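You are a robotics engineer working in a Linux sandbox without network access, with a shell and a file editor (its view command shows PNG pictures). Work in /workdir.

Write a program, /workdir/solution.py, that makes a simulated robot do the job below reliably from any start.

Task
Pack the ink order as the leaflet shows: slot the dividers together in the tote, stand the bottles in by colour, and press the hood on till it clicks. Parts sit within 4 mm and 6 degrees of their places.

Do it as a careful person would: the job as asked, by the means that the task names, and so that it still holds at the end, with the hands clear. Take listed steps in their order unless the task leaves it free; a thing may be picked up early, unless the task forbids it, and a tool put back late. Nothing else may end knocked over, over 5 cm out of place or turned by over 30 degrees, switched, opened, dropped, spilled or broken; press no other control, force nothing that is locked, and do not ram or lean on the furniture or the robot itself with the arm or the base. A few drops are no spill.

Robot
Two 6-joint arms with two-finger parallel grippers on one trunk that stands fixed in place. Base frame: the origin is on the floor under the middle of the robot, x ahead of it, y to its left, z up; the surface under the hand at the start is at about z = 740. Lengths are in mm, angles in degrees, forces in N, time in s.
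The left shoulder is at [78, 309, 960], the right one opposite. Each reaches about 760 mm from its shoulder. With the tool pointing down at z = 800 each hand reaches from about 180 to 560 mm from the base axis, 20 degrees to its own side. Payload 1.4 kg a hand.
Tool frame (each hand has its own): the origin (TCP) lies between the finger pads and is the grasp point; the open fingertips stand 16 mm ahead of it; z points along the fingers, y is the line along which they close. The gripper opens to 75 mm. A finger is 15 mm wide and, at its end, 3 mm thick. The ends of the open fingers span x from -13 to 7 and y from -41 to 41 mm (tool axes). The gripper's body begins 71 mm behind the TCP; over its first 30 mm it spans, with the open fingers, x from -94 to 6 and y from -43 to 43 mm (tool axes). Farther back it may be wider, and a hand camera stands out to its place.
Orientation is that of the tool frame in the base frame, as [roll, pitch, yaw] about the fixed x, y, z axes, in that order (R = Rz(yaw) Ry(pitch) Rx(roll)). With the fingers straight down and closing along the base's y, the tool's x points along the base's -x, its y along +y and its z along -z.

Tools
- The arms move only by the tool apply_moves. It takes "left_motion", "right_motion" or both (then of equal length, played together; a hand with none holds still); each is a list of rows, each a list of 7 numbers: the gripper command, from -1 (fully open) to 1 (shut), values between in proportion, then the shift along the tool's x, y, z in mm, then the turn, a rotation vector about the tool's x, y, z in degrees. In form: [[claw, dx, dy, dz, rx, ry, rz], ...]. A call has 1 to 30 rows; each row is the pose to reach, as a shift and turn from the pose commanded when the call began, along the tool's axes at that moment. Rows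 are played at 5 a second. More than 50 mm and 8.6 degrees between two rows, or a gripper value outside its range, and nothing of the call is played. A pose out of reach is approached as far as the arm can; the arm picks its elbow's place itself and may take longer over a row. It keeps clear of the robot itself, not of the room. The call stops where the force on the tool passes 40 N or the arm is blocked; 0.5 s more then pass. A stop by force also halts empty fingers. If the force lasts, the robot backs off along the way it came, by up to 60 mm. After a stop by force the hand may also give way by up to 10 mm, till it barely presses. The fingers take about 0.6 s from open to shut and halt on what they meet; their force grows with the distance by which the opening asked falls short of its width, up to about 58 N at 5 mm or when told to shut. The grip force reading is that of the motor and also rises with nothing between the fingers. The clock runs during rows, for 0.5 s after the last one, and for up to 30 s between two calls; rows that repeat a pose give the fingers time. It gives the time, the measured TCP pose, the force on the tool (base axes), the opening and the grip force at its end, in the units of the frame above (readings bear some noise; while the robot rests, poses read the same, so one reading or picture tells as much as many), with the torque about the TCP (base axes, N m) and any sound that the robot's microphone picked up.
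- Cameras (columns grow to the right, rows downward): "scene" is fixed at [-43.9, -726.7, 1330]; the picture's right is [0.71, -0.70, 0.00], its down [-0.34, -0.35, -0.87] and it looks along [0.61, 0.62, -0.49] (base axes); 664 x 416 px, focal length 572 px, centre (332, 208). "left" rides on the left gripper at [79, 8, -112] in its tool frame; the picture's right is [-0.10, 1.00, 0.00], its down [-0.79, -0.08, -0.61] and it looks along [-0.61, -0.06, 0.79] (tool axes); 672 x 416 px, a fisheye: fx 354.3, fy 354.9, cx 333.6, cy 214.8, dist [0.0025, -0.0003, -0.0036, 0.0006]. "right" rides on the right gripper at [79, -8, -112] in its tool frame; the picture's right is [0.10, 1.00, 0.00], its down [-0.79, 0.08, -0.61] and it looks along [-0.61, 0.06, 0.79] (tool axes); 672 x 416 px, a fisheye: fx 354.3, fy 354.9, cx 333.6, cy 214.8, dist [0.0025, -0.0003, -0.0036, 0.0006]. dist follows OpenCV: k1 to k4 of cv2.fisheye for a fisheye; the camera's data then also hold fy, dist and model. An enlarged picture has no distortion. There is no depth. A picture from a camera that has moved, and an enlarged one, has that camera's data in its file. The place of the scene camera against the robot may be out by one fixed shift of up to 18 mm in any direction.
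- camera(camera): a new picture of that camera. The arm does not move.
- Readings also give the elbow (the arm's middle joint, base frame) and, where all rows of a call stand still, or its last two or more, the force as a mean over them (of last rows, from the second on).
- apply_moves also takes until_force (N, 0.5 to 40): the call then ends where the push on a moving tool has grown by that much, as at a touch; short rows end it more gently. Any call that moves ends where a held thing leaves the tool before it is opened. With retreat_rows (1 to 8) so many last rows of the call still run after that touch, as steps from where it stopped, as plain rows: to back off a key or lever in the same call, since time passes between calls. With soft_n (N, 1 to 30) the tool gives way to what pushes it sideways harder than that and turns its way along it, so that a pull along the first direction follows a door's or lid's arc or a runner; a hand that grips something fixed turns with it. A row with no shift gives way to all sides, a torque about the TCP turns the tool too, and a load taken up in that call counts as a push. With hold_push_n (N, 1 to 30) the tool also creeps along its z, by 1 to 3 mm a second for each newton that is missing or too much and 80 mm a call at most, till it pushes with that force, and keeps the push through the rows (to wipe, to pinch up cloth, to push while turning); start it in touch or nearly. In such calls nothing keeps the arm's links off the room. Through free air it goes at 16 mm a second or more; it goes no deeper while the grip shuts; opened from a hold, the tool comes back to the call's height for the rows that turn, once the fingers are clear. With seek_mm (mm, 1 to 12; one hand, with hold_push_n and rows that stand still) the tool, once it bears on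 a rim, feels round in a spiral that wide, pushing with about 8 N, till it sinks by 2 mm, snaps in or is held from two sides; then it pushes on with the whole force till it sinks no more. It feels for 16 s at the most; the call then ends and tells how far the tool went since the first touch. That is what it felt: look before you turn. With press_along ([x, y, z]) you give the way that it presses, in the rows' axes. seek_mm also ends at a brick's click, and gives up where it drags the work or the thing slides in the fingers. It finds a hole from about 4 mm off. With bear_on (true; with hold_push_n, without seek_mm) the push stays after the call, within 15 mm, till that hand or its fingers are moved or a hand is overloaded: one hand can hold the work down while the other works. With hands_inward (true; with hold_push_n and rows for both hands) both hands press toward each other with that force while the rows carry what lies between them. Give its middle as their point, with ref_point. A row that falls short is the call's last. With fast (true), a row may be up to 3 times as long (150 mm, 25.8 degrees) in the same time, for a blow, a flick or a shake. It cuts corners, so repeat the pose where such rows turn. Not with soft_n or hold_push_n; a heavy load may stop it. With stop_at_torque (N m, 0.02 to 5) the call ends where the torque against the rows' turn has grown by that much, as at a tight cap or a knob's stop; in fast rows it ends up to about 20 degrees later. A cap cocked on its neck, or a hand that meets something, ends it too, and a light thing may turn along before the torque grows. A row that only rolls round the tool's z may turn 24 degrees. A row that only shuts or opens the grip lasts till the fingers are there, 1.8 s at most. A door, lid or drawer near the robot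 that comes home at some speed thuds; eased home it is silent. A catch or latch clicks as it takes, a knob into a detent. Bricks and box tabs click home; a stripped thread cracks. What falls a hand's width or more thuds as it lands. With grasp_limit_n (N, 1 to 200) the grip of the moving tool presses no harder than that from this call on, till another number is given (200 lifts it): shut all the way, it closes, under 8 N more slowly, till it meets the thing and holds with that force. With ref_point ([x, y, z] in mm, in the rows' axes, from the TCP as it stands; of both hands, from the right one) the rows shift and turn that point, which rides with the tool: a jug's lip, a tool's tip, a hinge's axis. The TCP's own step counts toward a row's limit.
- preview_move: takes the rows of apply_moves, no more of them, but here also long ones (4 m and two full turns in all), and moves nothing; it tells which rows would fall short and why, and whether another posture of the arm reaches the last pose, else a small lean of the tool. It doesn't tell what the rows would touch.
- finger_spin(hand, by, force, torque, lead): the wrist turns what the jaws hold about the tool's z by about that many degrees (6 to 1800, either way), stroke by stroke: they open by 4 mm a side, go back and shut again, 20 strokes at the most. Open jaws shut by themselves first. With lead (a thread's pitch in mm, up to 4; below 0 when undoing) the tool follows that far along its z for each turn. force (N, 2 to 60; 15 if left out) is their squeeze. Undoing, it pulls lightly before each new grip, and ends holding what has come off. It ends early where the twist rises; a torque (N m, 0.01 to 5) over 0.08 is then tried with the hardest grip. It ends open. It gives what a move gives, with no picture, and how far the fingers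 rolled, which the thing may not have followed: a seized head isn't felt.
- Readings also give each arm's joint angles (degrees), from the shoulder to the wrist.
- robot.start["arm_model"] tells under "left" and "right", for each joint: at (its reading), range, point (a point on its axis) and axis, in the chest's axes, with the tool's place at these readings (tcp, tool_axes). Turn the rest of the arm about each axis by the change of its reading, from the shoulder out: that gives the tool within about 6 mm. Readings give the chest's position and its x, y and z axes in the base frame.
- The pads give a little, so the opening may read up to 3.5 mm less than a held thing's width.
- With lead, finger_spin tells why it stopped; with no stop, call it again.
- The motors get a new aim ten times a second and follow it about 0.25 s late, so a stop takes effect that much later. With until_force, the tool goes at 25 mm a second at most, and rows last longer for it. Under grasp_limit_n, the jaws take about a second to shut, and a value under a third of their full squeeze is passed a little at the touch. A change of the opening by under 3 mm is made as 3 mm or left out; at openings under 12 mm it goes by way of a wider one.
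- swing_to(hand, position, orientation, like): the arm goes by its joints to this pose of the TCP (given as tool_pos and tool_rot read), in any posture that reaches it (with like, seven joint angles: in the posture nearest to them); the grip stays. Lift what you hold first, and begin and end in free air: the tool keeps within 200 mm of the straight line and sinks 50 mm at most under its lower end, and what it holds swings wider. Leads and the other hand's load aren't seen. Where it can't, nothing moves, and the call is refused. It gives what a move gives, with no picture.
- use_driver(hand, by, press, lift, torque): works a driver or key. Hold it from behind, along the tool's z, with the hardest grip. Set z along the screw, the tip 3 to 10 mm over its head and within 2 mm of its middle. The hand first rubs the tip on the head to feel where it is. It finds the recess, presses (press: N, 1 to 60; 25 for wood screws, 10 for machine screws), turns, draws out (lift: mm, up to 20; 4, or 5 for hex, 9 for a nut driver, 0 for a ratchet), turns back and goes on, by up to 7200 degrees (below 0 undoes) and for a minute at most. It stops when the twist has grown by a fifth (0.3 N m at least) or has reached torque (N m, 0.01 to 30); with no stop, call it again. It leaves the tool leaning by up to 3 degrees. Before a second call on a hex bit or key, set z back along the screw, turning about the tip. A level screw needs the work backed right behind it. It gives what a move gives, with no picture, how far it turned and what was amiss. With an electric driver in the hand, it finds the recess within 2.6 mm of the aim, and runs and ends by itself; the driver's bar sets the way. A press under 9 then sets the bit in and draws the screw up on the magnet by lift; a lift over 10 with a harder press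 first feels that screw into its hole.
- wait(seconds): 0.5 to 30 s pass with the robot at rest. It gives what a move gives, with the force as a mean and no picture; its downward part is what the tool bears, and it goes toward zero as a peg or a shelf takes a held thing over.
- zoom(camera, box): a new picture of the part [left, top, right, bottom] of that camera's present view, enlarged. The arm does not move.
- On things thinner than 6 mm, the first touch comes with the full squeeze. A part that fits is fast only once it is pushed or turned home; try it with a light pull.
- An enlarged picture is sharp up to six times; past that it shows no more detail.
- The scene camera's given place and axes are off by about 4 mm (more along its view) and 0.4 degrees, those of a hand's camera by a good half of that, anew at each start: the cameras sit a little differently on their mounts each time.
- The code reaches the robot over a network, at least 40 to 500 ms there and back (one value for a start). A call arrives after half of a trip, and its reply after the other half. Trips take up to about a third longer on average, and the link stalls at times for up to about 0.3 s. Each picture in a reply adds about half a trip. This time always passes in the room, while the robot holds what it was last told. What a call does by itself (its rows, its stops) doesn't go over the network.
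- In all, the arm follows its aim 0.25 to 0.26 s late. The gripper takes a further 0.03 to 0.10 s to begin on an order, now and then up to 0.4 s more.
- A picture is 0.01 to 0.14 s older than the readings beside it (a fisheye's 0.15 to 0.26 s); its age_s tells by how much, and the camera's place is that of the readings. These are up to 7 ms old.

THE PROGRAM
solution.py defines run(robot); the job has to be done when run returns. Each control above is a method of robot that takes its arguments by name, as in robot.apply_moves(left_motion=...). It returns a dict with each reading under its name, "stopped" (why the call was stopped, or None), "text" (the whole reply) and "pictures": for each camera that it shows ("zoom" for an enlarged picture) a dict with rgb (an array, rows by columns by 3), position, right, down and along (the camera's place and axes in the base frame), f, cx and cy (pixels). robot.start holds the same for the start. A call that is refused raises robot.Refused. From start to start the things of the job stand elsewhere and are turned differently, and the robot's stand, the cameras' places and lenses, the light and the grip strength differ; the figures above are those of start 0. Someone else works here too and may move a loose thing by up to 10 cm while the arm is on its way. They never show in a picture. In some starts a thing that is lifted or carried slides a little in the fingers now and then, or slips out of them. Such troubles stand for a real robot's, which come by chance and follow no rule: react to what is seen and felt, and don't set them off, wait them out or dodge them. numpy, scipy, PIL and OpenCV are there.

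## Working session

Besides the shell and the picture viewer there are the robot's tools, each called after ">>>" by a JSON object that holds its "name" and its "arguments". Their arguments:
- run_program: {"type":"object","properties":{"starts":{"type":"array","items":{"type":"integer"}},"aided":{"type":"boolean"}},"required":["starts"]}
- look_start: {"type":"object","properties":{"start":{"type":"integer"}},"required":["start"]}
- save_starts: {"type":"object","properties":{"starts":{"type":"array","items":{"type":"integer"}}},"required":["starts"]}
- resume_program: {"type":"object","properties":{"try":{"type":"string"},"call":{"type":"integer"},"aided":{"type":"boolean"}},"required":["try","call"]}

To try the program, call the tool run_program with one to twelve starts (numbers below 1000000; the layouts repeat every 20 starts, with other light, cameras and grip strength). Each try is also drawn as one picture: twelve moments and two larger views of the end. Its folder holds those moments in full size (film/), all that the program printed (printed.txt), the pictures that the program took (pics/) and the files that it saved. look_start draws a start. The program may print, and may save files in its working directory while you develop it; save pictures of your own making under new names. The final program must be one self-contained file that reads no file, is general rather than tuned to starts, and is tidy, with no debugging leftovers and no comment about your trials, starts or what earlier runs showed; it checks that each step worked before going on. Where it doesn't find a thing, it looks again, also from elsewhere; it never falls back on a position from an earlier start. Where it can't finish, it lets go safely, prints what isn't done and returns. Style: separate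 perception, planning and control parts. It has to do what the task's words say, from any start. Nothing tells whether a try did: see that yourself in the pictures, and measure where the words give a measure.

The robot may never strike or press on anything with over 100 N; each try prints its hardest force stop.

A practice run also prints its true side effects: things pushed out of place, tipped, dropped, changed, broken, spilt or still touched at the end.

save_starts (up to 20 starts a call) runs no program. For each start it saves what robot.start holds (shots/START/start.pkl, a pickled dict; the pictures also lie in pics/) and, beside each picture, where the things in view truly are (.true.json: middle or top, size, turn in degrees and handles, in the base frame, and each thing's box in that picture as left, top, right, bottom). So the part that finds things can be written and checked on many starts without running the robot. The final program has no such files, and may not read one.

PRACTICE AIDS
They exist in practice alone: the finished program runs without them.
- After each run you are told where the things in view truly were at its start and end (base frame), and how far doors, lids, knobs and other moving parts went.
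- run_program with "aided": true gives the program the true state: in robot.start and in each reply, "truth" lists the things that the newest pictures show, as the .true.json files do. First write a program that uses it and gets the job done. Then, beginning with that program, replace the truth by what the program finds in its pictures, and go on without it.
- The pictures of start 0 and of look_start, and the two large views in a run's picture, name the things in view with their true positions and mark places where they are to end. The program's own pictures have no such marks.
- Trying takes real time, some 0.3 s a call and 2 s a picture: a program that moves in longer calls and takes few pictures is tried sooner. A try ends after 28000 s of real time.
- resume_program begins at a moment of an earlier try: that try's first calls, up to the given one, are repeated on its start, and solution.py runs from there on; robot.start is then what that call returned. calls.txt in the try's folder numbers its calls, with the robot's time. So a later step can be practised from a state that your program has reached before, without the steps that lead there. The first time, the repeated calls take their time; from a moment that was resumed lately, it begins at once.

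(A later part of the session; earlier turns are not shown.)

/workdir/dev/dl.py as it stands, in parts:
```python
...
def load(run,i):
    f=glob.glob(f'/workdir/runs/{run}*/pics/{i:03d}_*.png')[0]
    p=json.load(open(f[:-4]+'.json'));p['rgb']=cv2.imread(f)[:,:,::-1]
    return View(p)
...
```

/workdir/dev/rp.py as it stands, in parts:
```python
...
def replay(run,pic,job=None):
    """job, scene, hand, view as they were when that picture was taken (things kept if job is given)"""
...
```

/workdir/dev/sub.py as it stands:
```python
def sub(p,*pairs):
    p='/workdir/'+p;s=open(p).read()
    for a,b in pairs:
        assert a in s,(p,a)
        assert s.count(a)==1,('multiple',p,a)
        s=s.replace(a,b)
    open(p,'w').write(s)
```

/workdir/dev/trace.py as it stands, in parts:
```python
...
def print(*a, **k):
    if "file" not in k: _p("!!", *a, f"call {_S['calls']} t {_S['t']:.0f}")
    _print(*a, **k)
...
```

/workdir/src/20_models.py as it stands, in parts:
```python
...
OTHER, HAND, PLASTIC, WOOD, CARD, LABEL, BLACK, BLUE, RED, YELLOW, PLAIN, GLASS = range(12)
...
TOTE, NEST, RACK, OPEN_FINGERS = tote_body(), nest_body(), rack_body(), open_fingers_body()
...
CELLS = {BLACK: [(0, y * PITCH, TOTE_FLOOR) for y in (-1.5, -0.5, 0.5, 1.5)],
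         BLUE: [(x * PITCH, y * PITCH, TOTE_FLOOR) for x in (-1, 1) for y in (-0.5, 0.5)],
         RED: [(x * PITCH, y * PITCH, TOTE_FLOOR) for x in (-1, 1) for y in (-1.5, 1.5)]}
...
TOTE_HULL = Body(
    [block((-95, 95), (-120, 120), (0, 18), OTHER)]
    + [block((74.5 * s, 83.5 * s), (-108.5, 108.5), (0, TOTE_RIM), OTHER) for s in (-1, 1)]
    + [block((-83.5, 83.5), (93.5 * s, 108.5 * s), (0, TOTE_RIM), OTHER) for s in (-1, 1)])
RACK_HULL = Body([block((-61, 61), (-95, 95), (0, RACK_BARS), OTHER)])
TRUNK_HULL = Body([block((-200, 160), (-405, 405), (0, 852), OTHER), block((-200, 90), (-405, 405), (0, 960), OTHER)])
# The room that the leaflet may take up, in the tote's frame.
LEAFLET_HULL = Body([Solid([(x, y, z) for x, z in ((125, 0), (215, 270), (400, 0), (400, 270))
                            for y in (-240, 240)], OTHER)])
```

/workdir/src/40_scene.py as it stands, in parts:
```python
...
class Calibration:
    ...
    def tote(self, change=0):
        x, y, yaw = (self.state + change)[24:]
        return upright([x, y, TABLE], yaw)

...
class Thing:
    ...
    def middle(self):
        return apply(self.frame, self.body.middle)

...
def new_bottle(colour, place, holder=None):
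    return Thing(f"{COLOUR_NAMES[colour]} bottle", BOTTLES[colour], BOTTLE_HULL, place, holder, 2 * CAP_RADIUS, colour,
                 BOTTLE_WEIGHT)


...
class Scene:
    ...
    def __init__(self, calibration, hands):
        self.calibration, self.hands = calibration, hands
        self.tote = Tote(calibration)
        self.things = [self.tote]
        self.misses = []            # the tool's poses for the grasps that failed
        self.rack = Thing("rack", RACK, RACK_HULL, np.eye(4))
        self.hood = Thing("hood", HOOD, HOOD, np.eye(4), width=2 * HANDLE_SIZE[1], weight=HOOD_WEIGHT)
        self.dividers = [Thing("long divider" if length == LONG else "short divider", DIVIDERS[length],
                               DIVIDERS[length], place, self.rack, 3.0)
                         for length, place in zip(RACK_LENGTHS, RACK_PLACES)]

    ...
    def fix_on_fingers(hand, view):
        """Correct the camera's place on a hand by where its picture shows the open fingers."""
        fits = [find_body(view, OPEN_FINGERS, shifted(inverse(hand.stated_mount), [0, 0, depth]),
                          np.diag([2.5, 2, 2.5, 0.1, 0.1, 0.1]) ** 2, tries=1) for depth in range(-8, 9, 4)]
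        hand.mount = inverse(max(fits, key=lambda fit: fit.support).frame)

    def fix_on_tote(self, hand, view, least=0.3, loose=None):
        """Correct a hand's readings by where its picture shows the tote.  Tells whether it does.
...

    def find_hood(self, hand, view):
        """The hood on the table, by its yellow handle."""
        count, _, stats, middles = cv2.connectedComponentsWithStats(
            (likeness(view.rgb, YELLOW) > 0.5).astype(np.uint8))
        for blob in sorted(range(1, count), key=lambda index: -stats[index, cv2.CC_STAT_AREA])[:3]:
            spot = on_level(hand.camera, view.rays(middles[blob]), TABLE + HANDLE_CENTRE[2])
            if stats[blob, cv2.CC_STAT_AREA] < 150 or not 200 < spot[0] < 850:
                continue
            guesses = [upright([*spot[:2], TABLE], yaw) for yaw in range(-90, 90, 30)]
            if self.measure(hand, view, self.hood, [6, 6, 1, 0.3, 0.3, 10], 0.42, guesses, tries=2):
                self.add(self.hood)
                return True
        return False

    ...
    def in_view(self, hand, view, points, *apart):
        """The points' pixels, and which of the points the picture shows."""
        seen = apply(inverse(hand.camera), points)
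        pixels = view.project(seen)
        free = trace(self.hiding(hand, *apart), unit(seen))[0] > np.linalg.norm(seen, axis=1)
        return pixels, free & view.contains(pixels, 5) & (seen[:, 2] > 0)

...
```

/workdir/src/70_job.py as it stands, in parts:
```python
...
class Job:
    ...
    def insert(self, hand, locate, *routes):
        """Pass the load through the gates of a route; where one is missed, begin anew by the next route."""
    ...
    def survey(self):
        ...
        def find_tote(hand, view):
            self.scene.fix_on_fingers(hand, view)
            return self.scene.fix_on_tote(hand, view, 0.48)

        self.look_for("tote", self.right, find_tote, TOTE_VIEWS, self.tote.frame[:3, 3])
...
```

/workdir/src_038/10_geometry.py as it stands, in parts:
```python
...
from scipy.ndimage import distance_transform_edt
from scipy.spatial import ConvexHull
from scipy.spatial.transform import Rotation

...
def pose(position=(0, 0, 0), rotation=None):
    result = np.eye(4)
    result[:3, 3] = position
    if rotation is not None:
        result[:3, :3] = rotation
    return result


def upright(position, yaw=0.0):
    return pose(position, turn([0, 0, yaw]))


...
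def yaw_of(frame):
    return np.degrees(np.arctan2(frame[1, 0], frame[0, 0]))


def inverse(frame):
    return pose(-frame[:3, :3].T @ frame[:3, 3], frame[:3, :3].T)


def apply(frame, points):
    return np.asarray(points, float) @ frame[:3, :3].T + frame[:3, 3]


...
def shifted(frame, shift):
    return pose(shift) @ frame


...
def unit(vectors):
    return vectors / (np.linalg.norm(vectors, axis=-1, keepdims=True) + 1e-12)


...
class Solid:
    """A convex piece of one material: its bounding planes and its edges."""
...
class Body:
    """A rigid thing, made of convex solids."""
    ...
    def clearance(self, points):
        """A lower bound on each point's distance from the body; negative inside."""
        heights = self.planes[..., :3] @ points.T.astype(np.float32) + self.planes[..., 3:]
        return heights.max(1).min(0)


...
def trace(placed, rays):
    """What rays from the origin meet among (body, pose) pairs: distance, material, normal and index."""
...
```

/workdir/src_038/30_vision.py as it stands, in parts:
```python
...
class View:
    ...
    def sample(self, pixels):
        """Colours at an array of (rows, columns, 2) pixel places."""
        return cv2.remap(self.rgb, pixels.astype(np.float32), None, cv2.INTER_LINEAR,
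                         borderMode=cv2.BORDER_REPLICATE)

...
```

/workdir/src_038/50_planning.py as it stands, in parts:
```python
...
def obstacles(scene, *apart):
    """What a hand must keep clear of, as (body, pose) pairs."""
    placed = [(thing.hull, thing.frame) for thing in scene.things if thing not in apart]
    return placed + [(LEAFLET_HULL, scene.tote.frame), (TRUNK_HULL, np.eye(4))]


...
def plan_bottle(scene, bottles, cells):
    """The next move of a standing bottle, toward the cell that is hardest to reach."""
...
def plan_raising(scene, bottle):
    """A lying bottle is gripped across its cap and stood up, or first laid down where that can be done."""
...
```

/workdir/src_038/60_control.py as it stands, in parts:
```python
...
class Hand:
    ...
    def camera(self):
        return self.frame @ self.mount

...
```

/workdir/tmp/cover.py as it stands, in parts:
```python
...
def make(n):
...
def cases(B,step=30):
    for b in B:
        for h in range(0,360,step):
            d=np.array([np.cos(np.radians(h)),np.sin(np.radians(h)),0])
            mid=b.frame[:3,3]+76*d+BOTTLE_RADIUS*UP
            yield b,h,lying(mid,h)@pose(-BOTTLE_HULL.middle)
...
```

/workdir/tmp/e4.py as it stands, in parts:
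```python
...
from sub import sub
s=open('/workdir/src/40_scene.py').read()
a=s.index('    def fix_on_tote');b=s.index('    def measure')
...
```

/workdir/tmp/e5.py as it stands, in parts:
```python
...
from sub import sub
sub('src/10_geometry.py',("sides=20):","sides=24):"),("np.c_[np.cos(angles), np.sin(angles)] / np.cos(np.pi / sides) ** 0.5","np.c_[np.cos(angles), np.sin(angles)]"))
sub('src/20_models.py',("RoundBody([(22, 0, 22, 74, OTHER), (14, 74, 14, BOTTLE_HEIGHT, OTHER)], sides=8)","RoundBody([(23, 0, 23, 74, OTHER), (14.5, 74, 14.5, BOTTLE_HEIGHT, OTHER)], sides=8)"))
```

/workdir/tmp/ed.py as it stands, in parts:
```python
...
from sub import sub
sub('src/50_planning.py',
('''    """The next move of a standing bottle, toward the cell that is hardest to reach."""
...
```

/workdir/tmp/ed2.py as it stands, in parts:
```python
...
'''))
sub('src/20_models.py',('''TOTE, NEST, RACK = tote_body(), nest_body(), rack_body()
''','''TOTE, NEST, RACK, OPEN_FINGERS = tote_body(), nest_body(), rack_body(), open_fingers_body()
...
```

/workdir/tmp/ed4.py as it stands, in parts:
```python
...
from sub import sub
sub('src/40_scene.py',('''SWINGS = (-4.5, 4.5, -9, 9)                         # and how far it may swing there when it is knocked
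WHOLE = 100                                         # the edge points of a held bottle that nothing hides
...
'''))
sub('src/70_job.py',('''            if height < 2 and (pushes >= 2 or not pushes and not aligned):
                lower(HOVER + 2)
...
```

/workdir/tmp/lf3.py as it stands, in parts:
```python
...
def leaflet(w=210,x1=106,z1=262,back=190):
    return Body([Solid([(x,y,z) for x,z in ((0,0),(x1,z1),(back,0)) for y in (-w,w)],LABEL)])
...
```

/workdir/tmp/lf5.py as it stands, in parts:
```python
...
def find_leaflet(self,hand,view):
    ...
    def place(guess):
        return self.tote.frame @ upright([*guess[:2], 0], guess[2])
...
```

```bash
cd /workdir && cat tmp/lf5.py; echo ------; cat tmp/cover2.py; echo -----; cat tmp/covs.py; echo ----; cat tmp/cover.py; echo; cat dev/inject.py; cat dev/sub.py
```

```text
import sys;sys.path.insert(0,'/workdir/dev')
from rp import *
import re,os
from scipy.optimize import differential_evolution
LF=Body([Solid([(x,y,z) for x,z in ((0,0),(106,262),(190,0)) for y in (-210,210)],LABEL)])
def find_leaflet(self,hand,view):
    spots = apply(self.tote.frame, list(itertools.product(range(100, 300, 6), range(-420, 421, 6), [0])))
    pixels, shown = self.in_view(hand, view, spots)
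    red, green, blue = np.log((view.sample(pixels[None, shown])[0] + 6) / (np.median(view.rgb, (0, 1)) + 6)).T
    paper = np.clip((red - green - 0.12) / 0.06, -1, (np.minimum(green, blue) > -0.1))
    eye, rays = hand.camera[:3, 3], unit(spots[shown] - hand.camera[:3, 3])
    def place(guess):
        return self.tote.frame @ upright([*guess[:2], 0], guess[2])
    def miss(guess):
        return -paper @ (trace([(LF, shifted(place(guess), -eye))], rays)[3] == 0)
    best = differential_evolution(miss, [(110, 240), (-180, 180), (-15, 15)], popsize=8, maxiter=25,seed=0, polish=False)
    inside=trace([(LF, shifted(place(best.x), -eye))], rays)[3] == 0
    return best.x,-best.fun,np.maximum(paper,0).sum(),inside.sum()
runs={}
for d in sorted(glob.glob('runs/03[0267]_start*')+glob.glob('runs/040_start*')):
    if os.path.exists(d+'/snap.pkl'): runs[int(d.split('start')[1])%20]=d[5:]
if __name__=='__main__':
  ims=[];out={}
  for n in sorted(runs)[int(sys.argv[1])::2]:
    run=runs[n];L=open(f'runs/{run}/log.txt').read().split('== take_divider')[0]
    P=re.findall(r'look (\w+) pic(\d+)',L);p=max(int(b) for a,b in P if a=='right');S=0;txt=''
    for pic in (1,3,p+1):
        job,sc,h,v=replay(run,pic)
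        if pic in(1,p+1): sc.fix_on_fingers(h,v)
        sc.fix_on_tote(h,v);t=time.time()
        x,a,b,c=find_leaflet(sc,h,v)
        txt+=f' {x.round().astype(int)} {a:.0f}/{b:.0f}/{c}'
        if pic==1: first=(v,h.camera.copy(),sc.tote.frame,sc.hiding(h));pl=upright([*x[:2],0],x[2])
    print(n,txt,round(time.time()-t,1),flush=True);out[n]=pl
    v,c,T,oth=first
    ims.append(label(draw(v,[(LF,inverse(c)@T@pl),*oth])[340:],str(n)))
  tile(ims,3,f'/workdir/tmp/m{sys.argv[1]}.png',0.9);pickle.dump(out,open(f'tmp/lf_{sys.argv[1]}.pkl','wb'))
------
import sys;sys.path.insert(0,'/workdir/tmp')
import cover
from cover import *
import dl
LP={**pickle.load(open('tmp/lf_0.pkl','rb')),**pickle.load(open('tmp/lf_1.pkl','rb'))}
def setleaf(n,m=8):
    dl.LEAFLET_HULL=Body([Solid(apply(LP[n],[(x,y,z) for x,z in ((-m,0),(106-m,270),(200,0),(200,270)) for y in (-210-m,210+m)]),OTHER)])
    return Body([Solid(apply(LP[n],[(x,y,z) for x,z in ((0,0),(106,262),(190,0)) for y in (-210,210)]),OTHER)])
def allcases(n):
    job,sc,B=make(n);true=setleaf(n)
    for b,h,fr in cases([b for b in B if b.frame[0,3]>600],30):
        pts=apply(inverse(sc.tote.frame)@fr,[(0,0,z) for z in (5,50,70,97)])
        if TOTE_HULL.clearance(pts).min()<18 or (true.clearance(pts)-[21,21,21,12]).min()<0: continue
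        l=new_bottle(b.colour,fr);sc.things=[sc.tote,l]
        yield sc,b,h,l
if __name__=='__main__':
    out=[]
    for n in map(int,sys.argv[2:]):
        for sc,b,h,l in allcases(n):
            if 100<h<260: continue
            out.append((n,b.frame[:2,3],h,l.middle[:2],plan_raising(sc,l).cost))
    pickle.dump(out,open(sys.argv[1],'wb'))
-----
import pickle,numpy as np,collections
o=pickle.load(open('/workdir/tmp/cov0.pkl','rb'))+pickle.load(open('/workdir/tmp/cov1.pkl','rb'))
by=collections.defaultdict(list)
for n,p,h,m,c in o: by[n,tuple(p.astype(int))].append((h,c))
for k,v in sorted(by.items()):
    bad=[h for h,c in v if not np.isfinite(c)]
    if bad: print(k[0],*k[1],len(v),bad)
print(len(o),sum(not np.isfinite(x[-1]) for x in o))
----
import sys;sys.path.insert(0,'/workdir/dev')
from dl import *
class R: pass
TY={3:-60,4:-60,6:-60,11:-60,12:-60,13:-110,14:40,19:-60}
def make(n):
    r=R();r.start=pickle.load(open(f'/workdir/shots/{n}/start.pkl','rb'));job=Job(r);sc=job.scene
    sc.calibration.state[24:]=[584 if n%20==19 else 534,TY.get(n%20,-10),0]
    T={}
    for f in glob.glob(f'/workdir/shots/{n}/pics/*.true.json'):
        j=json.load(open(f)); j=j if isinstance(j,list) else j.get('things',j)
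        for t in j:
            if 'bottle' in t['name']: T[tuple(t['centre'])]=t['name'].split()[0]
    B=[new_bottle({'black':BLACK,'blue':BLUE,'red':RED}[c],pose([p[0],p[1],TABLE])) for p,c in T.items()]
    return job,sc,B
def cases(B,step=30):
    for b in B:
        for h in range(0,360,step):
            d=np.array([np.cos(np.radians(h)),np.sin(np.radians(h)),0])
            mid=b.frame[:3,3]+76*d+BOTTLE_RADIUS*UP
            yield b,h,lying(mid,h)@pose(-BOTTLE_HULL.middle)
if __name__=='__main__':
    out=[]
    for n in map(int,sys.argv[2:]):
        job,sc,B=make(n)
        for b,h,fr in cases([b for b in B if b.frame[0,3]>560 or b.frame[1,3]>sc.tote.frame[1,3]-190]):
            l=new_bottle(b.colour,fr);sc.things=[sc.tote,l]
            if TOTE_HULL.clearance(apply(inverse(sc.tote.frame)@fr,[(0,0,z) for z in (5,50,97)])).min()<18: continue
            t=time.time();p=plan_raising(sc,l)
            out.append((n,b.frame[:2,3],h,l.middle[:2],p.cost))
        print(n,len(out),np.mean([np.isfinite(o[-1]) for o in out]),round(time.time()-t,1),flush=True)
    pickle.dump(out,open(sys.argv[1],'wb'))


# ---- dev: let loads fall during the first lift or the next carry ----
_INJ = dict(rng=None, left=4, when=None, hood=1)
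@_wrap(Job, "grasp")
def _(old, self, plan):
    r = old(self, plan)
    rng = _INJ["rng"] = _INJ["rng"] or np.random.default_rng(int(abs(plan.hand.robot.start["left_tool_pos"][0] * 977 + plan.hand.robot.start["right_wrist_force"][0] * 1e4)) % 100000)
    _INJ["when"] = None
    if plan.thing.colour in BOTTLES and _INJ["left"] and rng.random() < 0.28 and plan.hand.frame[2, 3] < 2000:
        in_tote = np.all(np.abs((inverse(self.tote.frame) @ plan.thing.frame)[:2, 3]) < 110)
        _INJ["when"] = None if in_tote else 0 if rng.random() < 0.88 else 1
    if plan.thing is self.scene.hood and _INJ["hood"] and rng.random() < 0.5:
        _INJ["when"], _INJ["hood"] = int(rng.random() < 0.3), 0; _INJ["left"] += 1
    return r
@_wrap(Hand, "_call")
def _(old, self, control, **k):
    key = f"{self.side}_motion"
    if key in k and self.load is not None and _INJ["when"] is not None:
        if _INJ["when"] == 0:
            rows = [list(r) for r in k[key]]; n = len(rows)
            i = int(_INJ["rng"].integers(1, max(2, min(n - 2, 12))))
            for r in rows[i:i + 3]: r[0] = 1 - 2 * (self.load.width + 12) / FULL_OPENING
            _INJ["when"] = None; _INJ["left"] -= 1
            _p("!! inject", self.load.name, "row", i, "of", n)
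            old(self, control, **{key: rows})
            return old(self, control, **{key: [[1, 0, 0, 0, 0, 0, 0]] * 4})
        _INJ["when"] -= 1
    return old(self, control, **k)
def sub(p,*pairs):
    p='/workdir/'+p;s=open(p).read()
    for a,b in pairs:
        assert a in s,(p,a)
        assert s.count(a)==1,('multiple',p,a)
        s=s.replace(a,b)
    open(p,'w').write(s)
```

```bash
cd /workdir && cat dev/trace.py; cat dev/rp.py; cat dev/drop.py; cat dev/force.py; cat dev/cut.py
```

```text
# ---------------- development layer ----------------
import time as _time, traceback as _tb, pickle as _pk
np.set_printoptions(precision=1, suppress=True, linewidth=200)
_S = dict(view=None, n=0, pic=0, t=0, truth=None, calls=0)
_LOG = open("log.txt", "w")
def _p(*a):
    print(*a, file=_LOG, flush=True)
def _f(v, d=1):
    return "[" + " ".join(f"{x:.{d}f}" for x in np.ravel(v)) + "]"
def _pz(T):
    return _f(np.r_[T[:3, 3], turn_of(T)])
def _overlay(view, placed, tag):
    im = view.rgb[:, :, ::-1]
    if _S.get("oview") is not view:
        _S["oview"], _S["oim"] = view, np.clip(255 * (im / np.percentile(im, 98)) ** 0.8, 0, 255).astype(np.uint8).copy()
        cv2.putText(_S["oim"], str(_S["pic"]), (3, 18), 0, .6, (0, 255, 255), 1, cv2.LINE_AA)
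    im = _S["oim"]
    e = EdgeSet(view, placed, 0, 1.5, 4.0); sup = e.support(e.moved(placed[0][1]))
    for p, q in zip(e.pixels, sup):
        cv2.circle(im, tuple(int(round(x)) for x in p * 8), 9, (0, 255, 0) if q > .25 else (0, 0, 255), -1, cv2.LINE_AA, 3)
    cv2.imwrite(f"o{_S['pic']:03d}.jpg", im, [cv2.IMWRITE_JPEG_QUALITY, 88])
def _wrap(owner, name):
    def deco(fn):
        old = owner[name] if isinstance(owner, dict) else getattr(owner, name)
        new = lambda *a, **k: fn(old, *a, **k)
        if isinstance(owner, dict): owner[name] = new
        else: setattr(owner, name, new)
    return deco
_EV = []
_NAMES = {id(HOOD): "hood", id(HANDLE): "handle", **{id(b): "div" for b in DIVIDERS.values()}, **{id(b): "bottle" for b in BOTTLES.values()}}
@_wrap(globals(), "find_body")
def _(old, view, body, expected, spread, others=(), *a, **k):
    t = _time.process_time(); fit = old(view, body, expected, spread, others, *a, **k)
    _p(f"      fit {_NAMES.get(id(body), 'tote' if body.radius > 150 else 'rack')} s{fit.support:.2f} n{fit.points} d{_f(offset(expected, fit.frame))} {_time.process_time() - t:.1f}s")
    _overlay(view, [(body, fit.frame), *others], "")
    return fit
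@_wrap(Hand, "look")
def _(old, self, *a, **k):
    view = old(self, *a, **k); _S["pic"] += 1; _S["calls"] += 1
    _EV.append(("look", self.side, _S["t"], self.joints))
    _p(f"    look {self.side} pic{_S['pic']} f{view.focal[0]:.0f}")
    return view
@_wrap(Hand, "_take")
def _(old, self, reply):
    old(self, reply); _S["t"] = reply.get("t", 0); _S["calls"] += reply is not _S.get('last'); _S['last'] = reply
@_wrap(Hand, "_play")
def _(old, self, aims, **k):
    before = self.joints; stopped = old(self, aims, **k)
    _EV.append(("play", self.side, _S["t"], before, np.array(aims), self.joints, self.reply[self.side + "_joint angles"], self.force, stopped, self.load and self.load.name))
    snd = [l for l in self.reply["text"].split("\n") if any(w in l.lower() for w in ("sound", "heard", "reach", "click", "thud"))]
    _p(f"    play {self.side} c{_S['calls']} t{_S['t']:.0f} n{len(aims)} dq{_f(self.joints - before, 2)} lag{_f(aims[-1] - self.joints, 2)} b{self.joints[2] - self.linkage.zero[2]:.0f} z{self.frame[2, 3] - TABLE:.1f} F{_f(self.force, 0)} w{self.opening:.1f}", stopped or "", *snd)
    return stopped
@_wrap(Hand, "step")
def _(old, self, change, *a, **k):
    before = self.joints; r = old(self, change, *a, **k)
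    _EV.append(("step", self.side, change, self.joints - before, a, k, self.joints[2] - self.linkage.zero[2], self.load and self.load.name))
    _p(f"   step want{_f(change, 2)} got{_f(self.joints - before, 2)}")
    return r
@_wrap(Job, "enter")
def _(old, self, hand, locate, gate):
    def show():
        t = self.tote.frame @ gate.goal @ pose(gate.key); rider = hand.load.place @ pose(gate.key)
        e = offset(t, hand.tool_at(hand.lowered(hand.joints, rider, t[2, 3])) @ rider); e[2] = (hand.frame @ rider)[2, 3] - t[2, 3]
        _p(f"  gate{_f(gate.key, 0)} land{_f(e)}")
    def loc():
        r = locate(); show(); return r
    show(); r = old(self, hand, loc, gate); _p("  enter", r)
    return r
@_wrap(Job, "feel_through")
def _(old, self, hand, locate, gate):
    r = old(self, hand, locate, gate); _p("  feel", r, _f(offset(self.tote.frame @ gate.goal @ pose(gate.key), hand.load.frame @ pose(gate.key)))); return r
@_wrap(Job, "seated")
def _(old, self, frame, seat):
    r = old(self, frame, seat); _p("  seated", r, _f(offset(self.tote.frame @ seat, frame))); return r
@_wrap(Hand, "push")
def _(old, self, joints, force):
    r = old(self, joints, force); _p(f"  push {force} tip{_f(apply(inverse(self.calibration.tote()) @ self.frame, FINGERTIP))} F{_f(self.force)} dq{_f(self.joints - joints)}"); return r
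@_wrap(Job, "watch")
def _(old, self, watcher, thing, *a, **k):
    r = old(self, watcher, thing, *a, **k)
    if thing is self.scene.hood: _p("  hood", _f(offset(self.tote.frame @ HOOD_SEAT, thing.frame)), "in hand", _pz(thing.place))
    return r
@_wrap(Job, "steer")
def _(old, self, hand, locate, goal, *a, **k):
    r = old(self, hand, locate, goal, *a, **k)
    _p(f"  steer {r} left{_f(offset(hand.frame, goal()))}")
    return r
def _plan(r):
    return f"{r.thing.name} {r.hand.side} g{r.grip[0, 3]:.0f} lean{angle_between(r.grip[:3, 2], -UP):.0f} cost{r.cost:.0f} from{_f(r.source[:2, 3], 0)} to{_f(r.goal[:3, 3], 0)} tilt{angle_between(r.goal[:3, 2], UP):.0f}" if r.hand else "none"
@_wrap(globals(), "plan_divider")
def _(old, *a, **k):
    r = old(*a, **k); _p(" plan", _plan(r)); return r
@_wrap(globals(), "plan_bottle")
def _(old, *a, **k):
    r = old(*a, **k); _p(" plan", _plan(r)); return r
for _n in ("plan_raising", "plan_clearing", "plan_hood", "plan_centring"):
    @_wrap(globals(), _n)
    def _(old, *a, **k):
        r = old(*a, **k); _p(" plan", old.__name__, _plan(r)); return r
@_wrap(Scene, "find_packed")
def _(old, self, *a, **k):
    r = old(self, *a, **k); _p("  packed", *[b.name[:3] + _f(b.place[:3, 3] - min(CELLS[b.colour], key=lambda c: np.linalg.norm(c - b.place[:3, 3]))) for b in self.bottles() if b.holder is self.tote]); return r
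_print = print
def print(*a, **k):
    if "file" not in k: _p("!!", *a, f"call {_S['calls']} t {_S['t']:.0f}")
    _print(*a, **k)
@_wrap(Scene, "find_bottles")
def _(old, self, *a, **k):
    r = old(self, *a, **k); _p("  bottles", *[b.name[:3] + "~" * int(is_lying(b.frame)) + _f(b.middle[:2], 0) for b in self.bottles() if b.holder is None], len(self.bottles())); return r
def _step(name):
    @_wrap(Job, name)
    def _(old, self, *a, **k):
        a0 = a; a = [x.thing if isinstance(x, Transfer) else x for x in a]
        _p(f"== {name}", *[getattr(x, "name", x) for x in a if isinstance(x, (int, str, Thing))], f"call {_S['calls']} t {_S['t']:.0f}")
        r = old(self, *a0, **k)
        for x in a:
            if isinstance(x, Thing): _p(f"== {name} done: {x.name} in tote frame", _pz(inverse(self.tote.frame) @ x.frame), "base", _f(x.frame[:3, 3]))
        return r
for _n in ("survey", "take_divider", "set_divider", "take_bottle", "set_bottle", "set_down", "bear_down", "press_hood", "inspect_cells", "survey_bottles", "let_go", "right_up", "take_hood", "set_hood"):
    _step(_n)
_run = run
def run(robot):
    try:
        _run(robot)
    except Exception:
        _p(_tb.format_exc()); print(_tb.format_exc()[-600:])
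    _pk.dump(_EV, open("ev.pkl", "wb"))
    print("calls", _S["calls"], "t", _S["t"], "cpu", round(_time.process_time()))
_SNAP = {}
def _snap(sc):
    c = sc.calibration
    def kind(h): return None if h is None else "tote" if h is sc.tote else "rack" if h is sc.rack else h.side
    return dict(state=c.state.copy(), doubt=c.doubt.copy(), last=dict(c.last),
        hands={k: dict(read=h.read, joints=h.joints, mount=h.mount, opening=h.opening) for k, h in sc.hands.items()},
        things=[(t.name, t.colour, t.place, kind(t.holder), sc.dividers.index(t) if t in sc.dividers else None) for t in sc.things if t is not sc.tote])
@_wrap(Scene, "__init__")
def _(old, self, *a):
    old(self, *a); _S["scene"] = self
@_wrap(Hand, "look")
def _(old, self, *a, **k):
    v = old(self, *a, **k); _SNAP[_S["pic"]] = (self.side, _snap(_S["scene"])); return v
_run2 = run
def run(robot):
    _run2(robot)
    _pk.dump((_SNAP, {k: v for k, v in robot.start.items() if k != "pictures"}, {k: {a: (b[:1, :1] * 0 + np.zeros_like(b) if a == "rgb" else b) for a, b in v.items()} for k, v in robot.start["pictures"].items()}), open("snap.pkl", "wb"))
_TRUTH = {}
@_wrap(Hand, "_call")
def _(old, self, control, **k):
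    r = old(self, control, **k)
    if r.get("truth"): _TRUTH[_S["pic"] + ("zoom" in r["pictures"]), "zoom" in r["pictures"]] = r["truth"]
    return r
@_wrap(Job, "set_bottle")
def _(old, self, hand):
    b = hand.load; r = old(self, hand); _p("  stands", b.name[:3], b.corrections, _f(nearest_cell(b.place)[:2], 0), _f(b.place[:3, 3] - nearest_cell(b.place))); return r
_run3 = run
def run(robot):
    _run3(robot)
    if _TRUTH: _pk.dump(_TRUTH, open("truth.pkl", "wb"))
import sys;sys.path.insert(0,'/workdir/dev')
from dl import *
class _R: pass
_C={}
def _load(run):
    if run not in _C:
        d='/workdir/runs/'+run
        _C[run]=pickle.load(open(d+'/snap.pkl','rb'))+(sorted(glob.glob(d+'/pics/*_zoom.png'),key=lambda f:int(f.split('/')[-1].split('_')[0])),)
    return _C[run]
def picture(run,pic):
    f=_load(run)[3][pic-1];p=json.load(open(f[:-4]+'.json'));p['rgb']=cv2.imread(f)[:,:,::-1];return View(p)
def replay(run,pic,job=None):
    """job, scene, hand, view as they were when that picture was taken (things kept if job is given)"""
    snaps,start,pics,_=_load(run);side,s=snaps[pic];new=job is None
    if new:
        r=_R();r.start={**start,'pictures':pics};job=Job(r)
    sc=job.scene;c=sc.calibration;c.state,c.doubt,c.last=s['state'].copy(),s['doubt'].copy(),dict(s['last'])
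    for k,h in s['hands'].items(): vars(sc.hands[k]).update(h)
    for name,colour,place,kind,di in s['things'] if new else ():
        t=sc.dividers[di] if di is not None else sc.rack if name=='rack' else sc.hood if name=='hood' else new_bottle(colour,place)
        t.place=place;t.holder={None:None,'tote':sc.tote,'rack':sc.rack,**sc.hands}[kind];sc.add(t)
        if kind in sc.hands: sc.hands[kind].load=t
    return job,sc,sc.hands[side],picture(run,pic)
def show(sc): return ' '.join(b.name[:3]+'~'*int(is_lying(b.frame))+str(np.round(b.middle[:2]).astype(int)) for b in sc.bottles())

# ---- dev: topple bottles by dropping them, then stand them up again ----
def _truth(job):
    r = job.right.robot.camera(camera="scene"); return r.get("truth") or []
def _run(robot):
    job = Job(robot); sc = job.scene; rng = np.random.default_rng(int(abs(robot.start["left_tool_pos"][0] * 977)) % 100000)
    job.persist("survey", job.survey); job.stand(job.left, PARKED)
    for k in range(3):
        def drop():
            job.let_go()
            cands = [b for b in sc.bottles() if b.holder is None and not is_lying(b.frame)]
            b = cands[rng.integers(len(cands))]
            p = plan_bottle(sc, [b], CELLS[BLACK][:2]); job.stand(p.hand.partner, PARKED); job.take_bottle(p); h = p.hand
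            goal = turned_about(shifted(h.frame, [*rng.uniform(-25, 25, 2), rng.uniform(-30, 0)]), h.frame[:3, 3], [*rng.normal(0, 9, 2), 0])
            h.follow(straight_path(h, goal)); job.release(h, 60, None); sc.forget(b); robot.wait(seconds=2); job.get_clear(h)
            _p("!! dropped", b.name, _f(b.frame[:3, 3], 0))
        if not job.persist("drop", drop): break
        def stand_up():
            job.let_go(); job.retrying = True; job.stand(job.left, PARKED); job.survey_bottles()
            for _ in range(8):
                down = [b for b in sc.bottles() if is_lying(b.frame)]
                if not down:
                    if len(sc.bottles()) != 12: raise Failure(f"{len(sc.bottles())} bottles")
                    return
                plans = itertools.chain((plan_raising(sc, b) for b in down), (plan_clearing(sc, b) for b in down))
                p = next((p for p in plans if p.hand), None)
                if p is None: raise Failure("no plan")
                job.stand(p.hand.partner, PARKED); job.take_bottle(p); job.set_down(p.hand, p.goal)
                if p.thing in down: job.stand(job.left, PARKED); job.survey_bottles()
            raise Failure("too many")
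        ok = job.persist("stand up", stand_up); print("round", k, ok)
        if not ok: break
    job.persist("withdraw", job.withdraw)

# ---- dev: one forced correction per bottle ----
@_wrap(Scene, "is_off_centre")
def _(old, self, bottle):
    return old(self, bottle) or self.is_packed(bottle) and bottle.corrections == 0 and bottle.colour != BLACK

# ---- dev: end after the black bottles ----
@_wrap(Job, "steps")
def _(old, self):
    return old(self)[:7]
@_wrap(Hand, "_call")
def _(old, self, control, **k):
    r = old(self, control, **k)
    if "position" in k or "reach" in r["text"] or r.get("stopped"): _p("   CALL", {a: b for a, b in k.items() if "motion" not in a}, "\n", r["text"])
    return r
```

```bash
cd /workdir && rm -rf src_041 && cp -r src src_041 && cat > tmp/ed1.py <<'E'
import sys;sys.path.insert(0,'/workdir/dev')
from sub import sub
sub('src/10_geometry.py',("from scipy.spatial import ConvexHull\n","from scipy.optimize import differential_evolution\nfrom scipy.spatial import ConvexHull\n"))
sub('src/20_models.py',("""# The room that the leaflet may take up, in the tote's frame.
LEAFLET_HULL = Body([Solid([(x, y, z) for x, z in ((125, 0), (215, 270), (400, 0), (400, 270))
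                            for y in (-240, 240)], OTHER)])
""","""# The leaflet stands like a tent, with the origin in the middle of its front foot.
LEAFLET = Body([Solid([(x, y, z) for x, z in ((0, 0), (106, 262), (190, 0)) for y in (-210, 210)], LABEL)])
LEAFLET_HULL = Body([Solid([(x, y, z) for x, z in ((-8, 0), (98, 270), (260, 0), (260, 270))
                            for y in (-218, 218)], OTHER)])
"""))
sub('src/40_scene.py',("""        self.rack = Thing("rack", RACK, RACK_HULL, np.eye(4))
""","""        self.rack = Thing("rack", RACK, RACK_HULL, np.eye(4))
        self.leaflet = Thing("leaflet", LEAFLET, LEAFLET_HULL, pose([133, 0, 0]), self.tote)    # keeps off until seen
"""),
("""    def find_hood(self, hand, view):
""",'''    def find_leaflet(self, hand, view):
        """The leaflet behind the tote, by the stretch of table that its paper hides."""
        spots = apply(self.tote.frame, list(itertools.product(range(100, 300, 6), range(-420, 421, 6), [0])))
        pixels, shown = self.in_view(hand, view, spots)
        if shown.mean() < 0.3:
            return False
        colours = np.log((view.sample(pixels[None, shown])[0] + 6) / (np.median(view.rgb, (0, 1)) + 6))
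        paper = np.clip((colours[:, 0] - colours[:, 1] - 0.12) / 0.06, -1, colours[:, 1:].min(1) > -0.1)
        eye = hand.camera[:3, 3]

        def uncovered(guess):
            frame = shifted(self.tote.frame @ upright([*guess[:2], 0], guess[2]), -eye)
            return np.maximum(paper, 0).sum() - paper @ (trace([(LEAFLET, frame)], unit(spots[shown] - eye))[3] == 0)

        best = differential_evolution(uncovered, [(110, 240), (-180, 180), (-15, 15)], popsize=8, maxiter=25, seed=0,
                                      polish=False)
        print("LEAF", best.x.round(), round(best.fun), round(np.maximum(paper, 0).sum()), round(shown.mean(), 2))
        if not best.fun < 0.35 * np.maximum(paper, 0).sum() - 50:
            return False
        self.leaflet.place = upright([*best.x[:2], 0], best.x[2])
        return True

    def find_hood(self, hand, view):
'''))
sub('src/50_planning.py',("""    placed = [(thing.hull, thing.frame) for thing in scene.things if thing not in apart]
    return placed + [(LEAFLET_HULL, scene.tote.frame), (TRUNK_HULL, np.eye(4))]
""","""    placed = [(thing.hull, thing.frame) for thing in (*scene.things, scene.leaflet) if thing not in apart]
    return placed + [(TRUNK_HULL, np.eye(4))]
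"""))
E
python tmp/ed1.py && cat dev/dl.py | head -20
cat > tmp/lf6.py <<'E'
import sys;sys.path.insert(0,'/workdir/dev')
from rp import *
import re,os
runs=[d[5:] for d in sorted(glob.glob('runs/03[0-9]_start*')+glob.glob('runs/040_start*')) if os.path.exists(d+'/snap.pkl')]
runs.sort(key=lambda r:int(r.split('start')[1])%20)
for run in runs[int(sys.argv[1])::2]:
    try: job,sc,h,v=replay(run,1)
    except Exception as e: continue
    sc.fix_on_fingers(h,v);sc.fix_on_tote(h,v,0.48)
    print(int(run.split('start')[1])%20,run,end=' ');print('  ' if sc.find_leaflet(h,v) else 'NOT FOUND\n',end='',flush=True)
E
export OMP_NUM_THREADS=1; ./mk.sh; (python tmp/lf6.py 0 > tmp/a0.txt 2>&1 & python tmp/lf6.py 1 > tmp/a1.txt 2>&1; wait); cat tmp/a0.txt tmp/a1.txt | sort -n | sed 's/LEAF//;s/start//' | tr -s ' '
```

```text
import glob,json,pickle,sys,time
for _f in sorted(glob.glob('/workdir/src/[0-9]*.py')):
    exec(compile(open(_f).read(),_f,'exec'),globals())
np.set_printoptions(precision=2,suppress=True,linewidth=170)
def load(run,i):
    f=glob.glob(f'/workdir/runs/{run}*/pics/{i:03d}_*.png')[0]
    p=json.load(open(f[:-4]+'.json'));p['rgb']=cv2.imread(f)[:,:,::-1]
    return View(p)
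def draw(view,placed,idx=(0,),s=1,gain=None):
    im=view.rgb[:,:,::-1]
    im=np.clip(255*(im/np.percentile(im,98))**0.8,0,255).astype(np.uint8)
    im=cv2.resize(im,None,fx=s,fy=s,interpolation=cv2.INTER_CUBIC)
    for i in idx:
        e=EdgeSet(view,placed,i,1.5,3.0); sup=e.support(e.moved(placed[i][1]))
        for p,q in zip(e.pixels,sup):
            cv2.circle(im,tuple(int(round(x)) for x in ((p+.5)*s-.5)*8),int(8*(1 if s==1 else 1.3)),(0,255,0) if q>.25 else (0,0,255),-1,cv2.LINE_AA,3)
    return im
def tile(ims,cols,out='/workdir/tmp/a.png',scale=1):
    H=max(i.shape[0] for i in ims);W=max(i.shape[1] for i in ims)
    ims=[np.pad(i,((0,H-i.shape[0]),(0,W-i.shape[1]),(0,0))) for i in ims]
2392 solution.py
 
 0 034_140 [163. 48. -4.] 158 621 0.67
0 032_120 [163. 62. -5.] 112 703 0.65
NOT FOUND
 1 030_101 [143. -90. -1.] 105 1182 0.78
 1 032_121 [144. -89. -1.] 81 1179 0.79
 1 034_141 [145. -93. 1.] 103 1156 0.79
 1 037_201 [145. -91. -1.] 99 1189 0.78
 1 040_81 [143. -90. -0.] 96 1261 0.77
 2 032_122 [161. 14. -15.] 101 754 0.67
 2 034_142 [160. 14. -14.] 96 916 0.67
 2 039_242 [161. 15. -15.] 94 760 0.65
 2 039_262 [159. 13. -14.] 104 676 0.68
 2 040_242 [160. 14. -14.] 92 735 0.66
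 3 030_103 [197. -71. -2.] 140 588 0.7
 3 032_123 [195. -69. -2.] 174 776 0.71
 3 033_143 [198. -73. -1.] 153 814 0.72
 3 037_203 [196. -70. -2.] 156 776 0.72
 3 040_83 [196. -68. -2.] 153 768 0.7
 4 032_124 [ 173. -127. 8.] 104 1003 0.74
 4 033_144 [ 174. -128. 8.] 80 1012 0.74
 4 036_204 [ 173. -128. 8.] 78 1209 0.74
 4 037_204 [ 173. -128. 8.] 79 1212 0.74
 4 040_84 [ 174. -129. 8.] 75 1058 0.72
 5 030_105 [156. -73. -6.] 156 711 0.71
 5 032_125 [156. -73. -6.] 141 1068 0.69
 5 034_145 [155. -73. -6.] 106 1033 0.71
 5 037_205 [155. -73. -6.] 134 984 0.68
 6 030_106 [137. -94. -8.] 96 1448 0.7
 6 032_126 [138. -95. -7.] 92 1519 0.7
 6 033_146 [137. -94. -7.] 87 1487 0.72
 6 034_166 [138. -91. -8.] 105 1155 0.75
 7 032_127 [195. -40. -1.] 95 812 0.71
 7 034_147 [194. -39. -2.] 106 749 0.71
 7 040_87 [193. -39. -2.] 105 845 0.7
 8 030_108 [162. 12. 2.] 160 858 0.73
 8 032_128 [160. 10. 2.] 169 879 0.74
 8 034_148 [154. 13. 1.] 170 888 0.73
 9 032_129 [157. 75. -7.] 72 778 0.75
 9 036_209 [156. 75. -6.] 78 791 0.75
 10 030_110 [135. 62. 9.] 132 1083 0.7
 10 032_130 [135. 63. 8.] 127 982 0.69
 10 033_150 [133. 63. 8.] 147 1207 0.71
 10 037_210 [136. 64. 8.] 126 1242 0.73
 10 040_150 [134. 62. 8.] 144 1208 0.71
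 11 030_111 [135. -25. 1.] 87 1299 0.68
 11 032_131 [135. -25. 2.] 92 1348 0.66
 11 040_131 [137. -25. 1.] 94 1348 0.66
 12 030_112 [182. -39. 3.] 80 924 0.72
 12 033_132 [184. -41. 3.] 81 902 0.72
 12 036_212 [184. -40. 3.] 82 873 0.74
 13 030_113 [171. -23. -2.] 121 1056 0.67
 13 033_133 [170. -23. -3.] 95 1167 0.68
 13 034_153 [171. -23. -2.] 120 1059 0.7
 13 036_213 [173. -24. -2.] 130 952 0.68
 13 036_233 [170. -23. -2.] 118 1105 0.66
 13 037_213 [173. -24. -2.] 130 952 0.68
 13 040_113 [171. -23. -2.] 125 1050 0.67
 14 030_114 [144. 9. -11.] 102 822 0.73
 14 033_134 [145. 9. -11.] 107 829 0.74
 14 034_154 [144. 9. -11.] 106 764 0.72
 14 036_214 [143. 9. -11.] 106 819 0.74
 14 037_214 [144. 9. -11.] 105 820 0.74
 15 033_135 [171. 136. -15.] 107 678 0.72
 15 036_215 [165. 137. -14.] 99 661 0.73
 15 040_135 [165. 137. -13.] 95 688 0.72
 16 033_136 [159. 7. -14.] 82 880 0.72
 16 036_216 [157. 7. -15.] 84 904 0.7
 16 040_216 [158. 7. -15.] 92 779 0.7
 17 030_117 [197. 113. 6.] 67 366 0.73
 17 033_137 [196. 113. 5.] 93 476 0.73
 17 036_217 [195. 113. 5.] 74 273 0.7
 18 033_138 [159. 129. -3.] 108 971 0.76
 18 040_218 [159. 129. -3.] 99 869 0.77
18 036_218 [160. 130. -3.] 115 820 0.76
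 19 030_119 [197. -92. -4.] 85 749 0.67
 19 033_139 [197. -94. -4.] 85 751 0.68
 19 034_159 [192. -93. -4.] 91 810 0.66
 19 036_219 [195. -92. -4.] 78 728 0.63
 19 036_239 [196. -94. -3.] 88 735 0.67
 19 037_219 [196. -94. -3.] 74 696 0.64
 19 040_59 [195. -95. -3.] 103 801 0.68
```

```bash
cd /workdir && cat > tmp/ed2.py <<'E'
import sys;sys.path.insert(0,'/workdir/dev')
from sub import sub
s=open('/workdir/src/40_scene.py').read()
a=s.index('    def find_leaflet(');b=s.index('    def find_hood(')
s=s[:a]+'''    def find_leaflet(self, hand, view):
        """The leaflet behind the tote, by the stretch of table that its paper hides."""
        spots = apply(self.tote.frame, list(itertools.product(range(100, 300, 6), range(-420, 421, 6), [0])))
        pixels, shown = self.in_view(hand, view, spots)
        colours = np.log((view.sample(pixels[None])[0, shown] + 6) / (np.median(view.rgb, (0, 1)) + 6))
        paper = np.clip((colours[:, 0] - colours[:, 1] - 0.12) / 0.06, -1, colours[:, 1:].min(1) > -0.1)
        eye = hand.camera[:3, 3]

        def miss(guess):
            frame = shifted(self.tote.frame @ upright([*guess[:2], 0], guess[2]), -eye)
            return -paper @ (trace([(LEAFLET, frame)], unit(spots[shown] - eye))[3] == 0)

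        best = differential_evolution(miss, [(110, 240), (-180, 180), (-18, 18)], maxiter=25, popsize=8, seed=0,
                                      polish=False)
        if -best.fun > 0.5 * np.maximum(paper, 0).sum() + 30:
            self.leaflet.place = upright([*best.x[:2], 0], best.x[2])
            self.leaflet.sightings += 1

'''+s[b:]
open('/workdir/src/40_scene.py','w').write(s)
sub('src/40_scene.py',('''pose([133, 0, 0]), self.tote)    # keeps off until seen
''','''pose([125, 0, 0]), self.tote)
'''),('''        self.leaflet = Thing(''','''        # Until the leaflet is seen, the room right behind the tote counts as taken.
        self.leaflet = Thing('''))
sub('src/70_job.py',('''            return self.scene.fix_on_tote(hand, view, 0.48)
''','''            found = self.scene.fix_on_tote(hand, view, 0.48)
            if found and not self.scene.leaflet.sightings:
                self.scene.find_leaflet(hand, view)
            return found
'''))
E
python tmp/ed2.py && ./mk.sh
cat > tmp/lf6.py <<'E'
import sys;sys.path.insert(0,'/workdir/dev')
from rp import *
import re,os
runs=[d[5:] for d in sorted(glob.glob('runs/03[0-9]_start*')+glob.glob('runs/040_start*')) if os.path.exists(d+'/snap.pkl')]
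out={}
for run in runs[int(sys.argv[1])::2]:
    try: job,sc,h,v=replay(run,1)
    except Exception as e: continue
    sc.fix_on_fingers(h,v);sc.fix_on_tote(h,v,0.48);sc.find_leaflet(h,v)
    out[run]=(sc.leaflet.sightings,*sc.leaflet.place[:2,3],yaw_of(sc.leaflet.place))
pickle.dump(out,open(f'tmp/lf6_{sys.argv[1]}.pkl','wb'))
E
export OMP_NUM_THREADS=1; (python tmp/lf6.py 0 & python tmp/lf6.py 1; wait)
python - <<'E'
import pickle,numpy as np,collections
o={**pickle.load(open('/workdir/tmp/lf6_0.pkl','rb')),**pickle.load(open('/workdir/tmp/lf6_1.pkl','rb'))}
by=collections.defaultdict(list)
for r,v in o.items(): by[int(r.split('start')[1])%20].append(v)
for n in sorted(by): a=np.array(by[n]);print(n,len(a),int(a[:,0].sum()),np.median(a[:,1:],0).round(),np.ptp(a[:,1:],axis=0).round())
pickle.dump({n:np.median(np.array(v)[:,1:],0) for n,v in by.items()},open('/workdir/tmp/lfm.pkl','wb'))
E
```

```text
2392 solution.py
0 2 2 [163.  48.  -5.] [1. 7. 1.]
1 5 5 [144. -91.  -0.] [4. 3. 1.]
2 5 5 [160.  14. -14.] [1. 1. 1.]
3 5 5 [196. -72.  -1.] [2. 6. 2.]
4 5 5 [ 174. -128.    8.] [1. 3. 1.]
5 4 4 [156. -73.  -6.] [2. 1. 0.]
6 4 4 [138. -94.  -7.] [1. 1. 0.]
7 3 3 [194. -39.  -2.] [2. 1. 0.]
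8 3 3 [160.  12.   2.] [7. 3. 1.]
9 2 2 [157.  76.  -7.] [2. 0. 0.]
10 5 5 [134.  62.   9.] [1. 4. 1.]
11 3 3 [132. -26.   3.] [3. 2. 2.]
12 3 3 [184. -40.   3.] [2. 2. 0.]
13 7 7 [172. -23.  -2.] [2. 2. 1.]
14 5 5 [144.   9. -11.] [1. 6. 2.]
15 3 3 [165. 137. -14.] [8. 1. 2.]
16 3 3 [159.   7. -15.] [2. 1. 0.]
17 3 3 [196. 113.   5.] [1. 2. 1.]
18 3 3 [159. 129.  -3.] [1. 2. 0.]
19 7 7 [195. -93.  -4.] [4. 3. 1.]
```

```bash
cd /workdir && cat > tmp/cover3.py <<'E'
import sys;sys.path.insert(0,'/workdir/tmp')
from cover import *
LP=pickle.load(open('tmp/lfm.pkl','rb'))
OLD=Body([Solid([(x, y, z) for x, z in ((125, 0), (215, 270), (400, 0), (400, 270)) for y in (-240, 240)], OTHER)])
def setleaf(sc,n):
    if n is None: sc.leaflet.hull,sc.leaflet.place=OLD,np.eye(4)
    else: sc.leaflet.hull,sc.leaflet.place=LEAFLET_HULL,upright([*LP[n][:2],0],LP[n][2])
if __name__=='__main__':
  for n in range(int(sys.argv[1]),20,2):
    job,sc,B=make(n);txt=''
    sc.things=[sc.tote,*B]
    for b in B:
        if b.frame[0,3]<540: continue
        c=[]
        for m in (None,n):
            setleaf(sc,m);c.append(plan_bottle(sc,[b],CELLS[b.colour]).cost)
        if not abs(c[0]-c[1])<3 and np.isfinite(c).any(): txt+=f' {b.name[:3]}{b.frame[:2,3].astype(int)} {c[0]:.0f}->{c[1]:.0f}'
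    print(n,txt,flush=True)
E
export OMP_NUM_THREADS=1; (python tmp/cover3.py 0 >tmp/a0.txt 2>&1 & python tmp/cover3.py 1 >tmp/a1.txt 2>&1; wait); cat tmp/a0.txt tmp/a1.txt | sort -n
```

```text
0 
1 
2  blu[ 691 -286] 54->30
3  red[ 669 -205] 102->20
4 
5 
6 
7  red[ 673 -186] 178->32 bla[ 671 -275] 40->36
8 
9 
10  bla[ 681 -283] 45->32
11 
12 
13 
14 
15  red[ 651 -188] 37->29
16 
17 
18 
19 
```

```bash
cd /workdir && cat > tmp/cover4.py <<'E'
import sys;sys.path.insert(0,'/workdir/tmp')
from cover3 import *
def allcases(n):
    job,sc,B=make(n);setleaf(sc,n)
    for b,h,fr in cases([b for b in B if b.frame[0,3]>600],30):
        pts=apply(fr,[(0,0,z) for z in (5,50,70,97)])
        if TOTE_HULL.clearance(apply(inverse(sc.tote.frame),pts)).min()<18 or (LEAFLET.clearance(apply(inverse(sc.leaflet.frame),pts))-[21,21,21,12]).min()<0: continue
        l=new_bottle(b.colour,fr);sc.things=[sc.tote,l]
        yield sc,b,h,l
if __name__=='__main__':
    out=[]
    for n in range(int(sys.argv[1]),20,2):
        for sc,b,h,l in allcases(n):
            if 100<h<260: continue
            out.append((n,b.frame[:2,3],h,l.middle[:2],plan_raising(sc,l).cost))
    pickle.dump(out,open(f'tmp/cov{sys.argv[1]}.pkl','wb'))
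E
export OMP_NUM_THREADS=1; time (python tmp/cover4.py 0 & python tmp/cover4.py 1; wait); python tmp/covs.py
```

```text
4 715 -448 5 [0, 90, 270, 330]
19 715 -481 6 [0, 30, 270, 300, 330]
172 9
real	2m47.985s
user	4m49.882s
sys	0m0.116s
```

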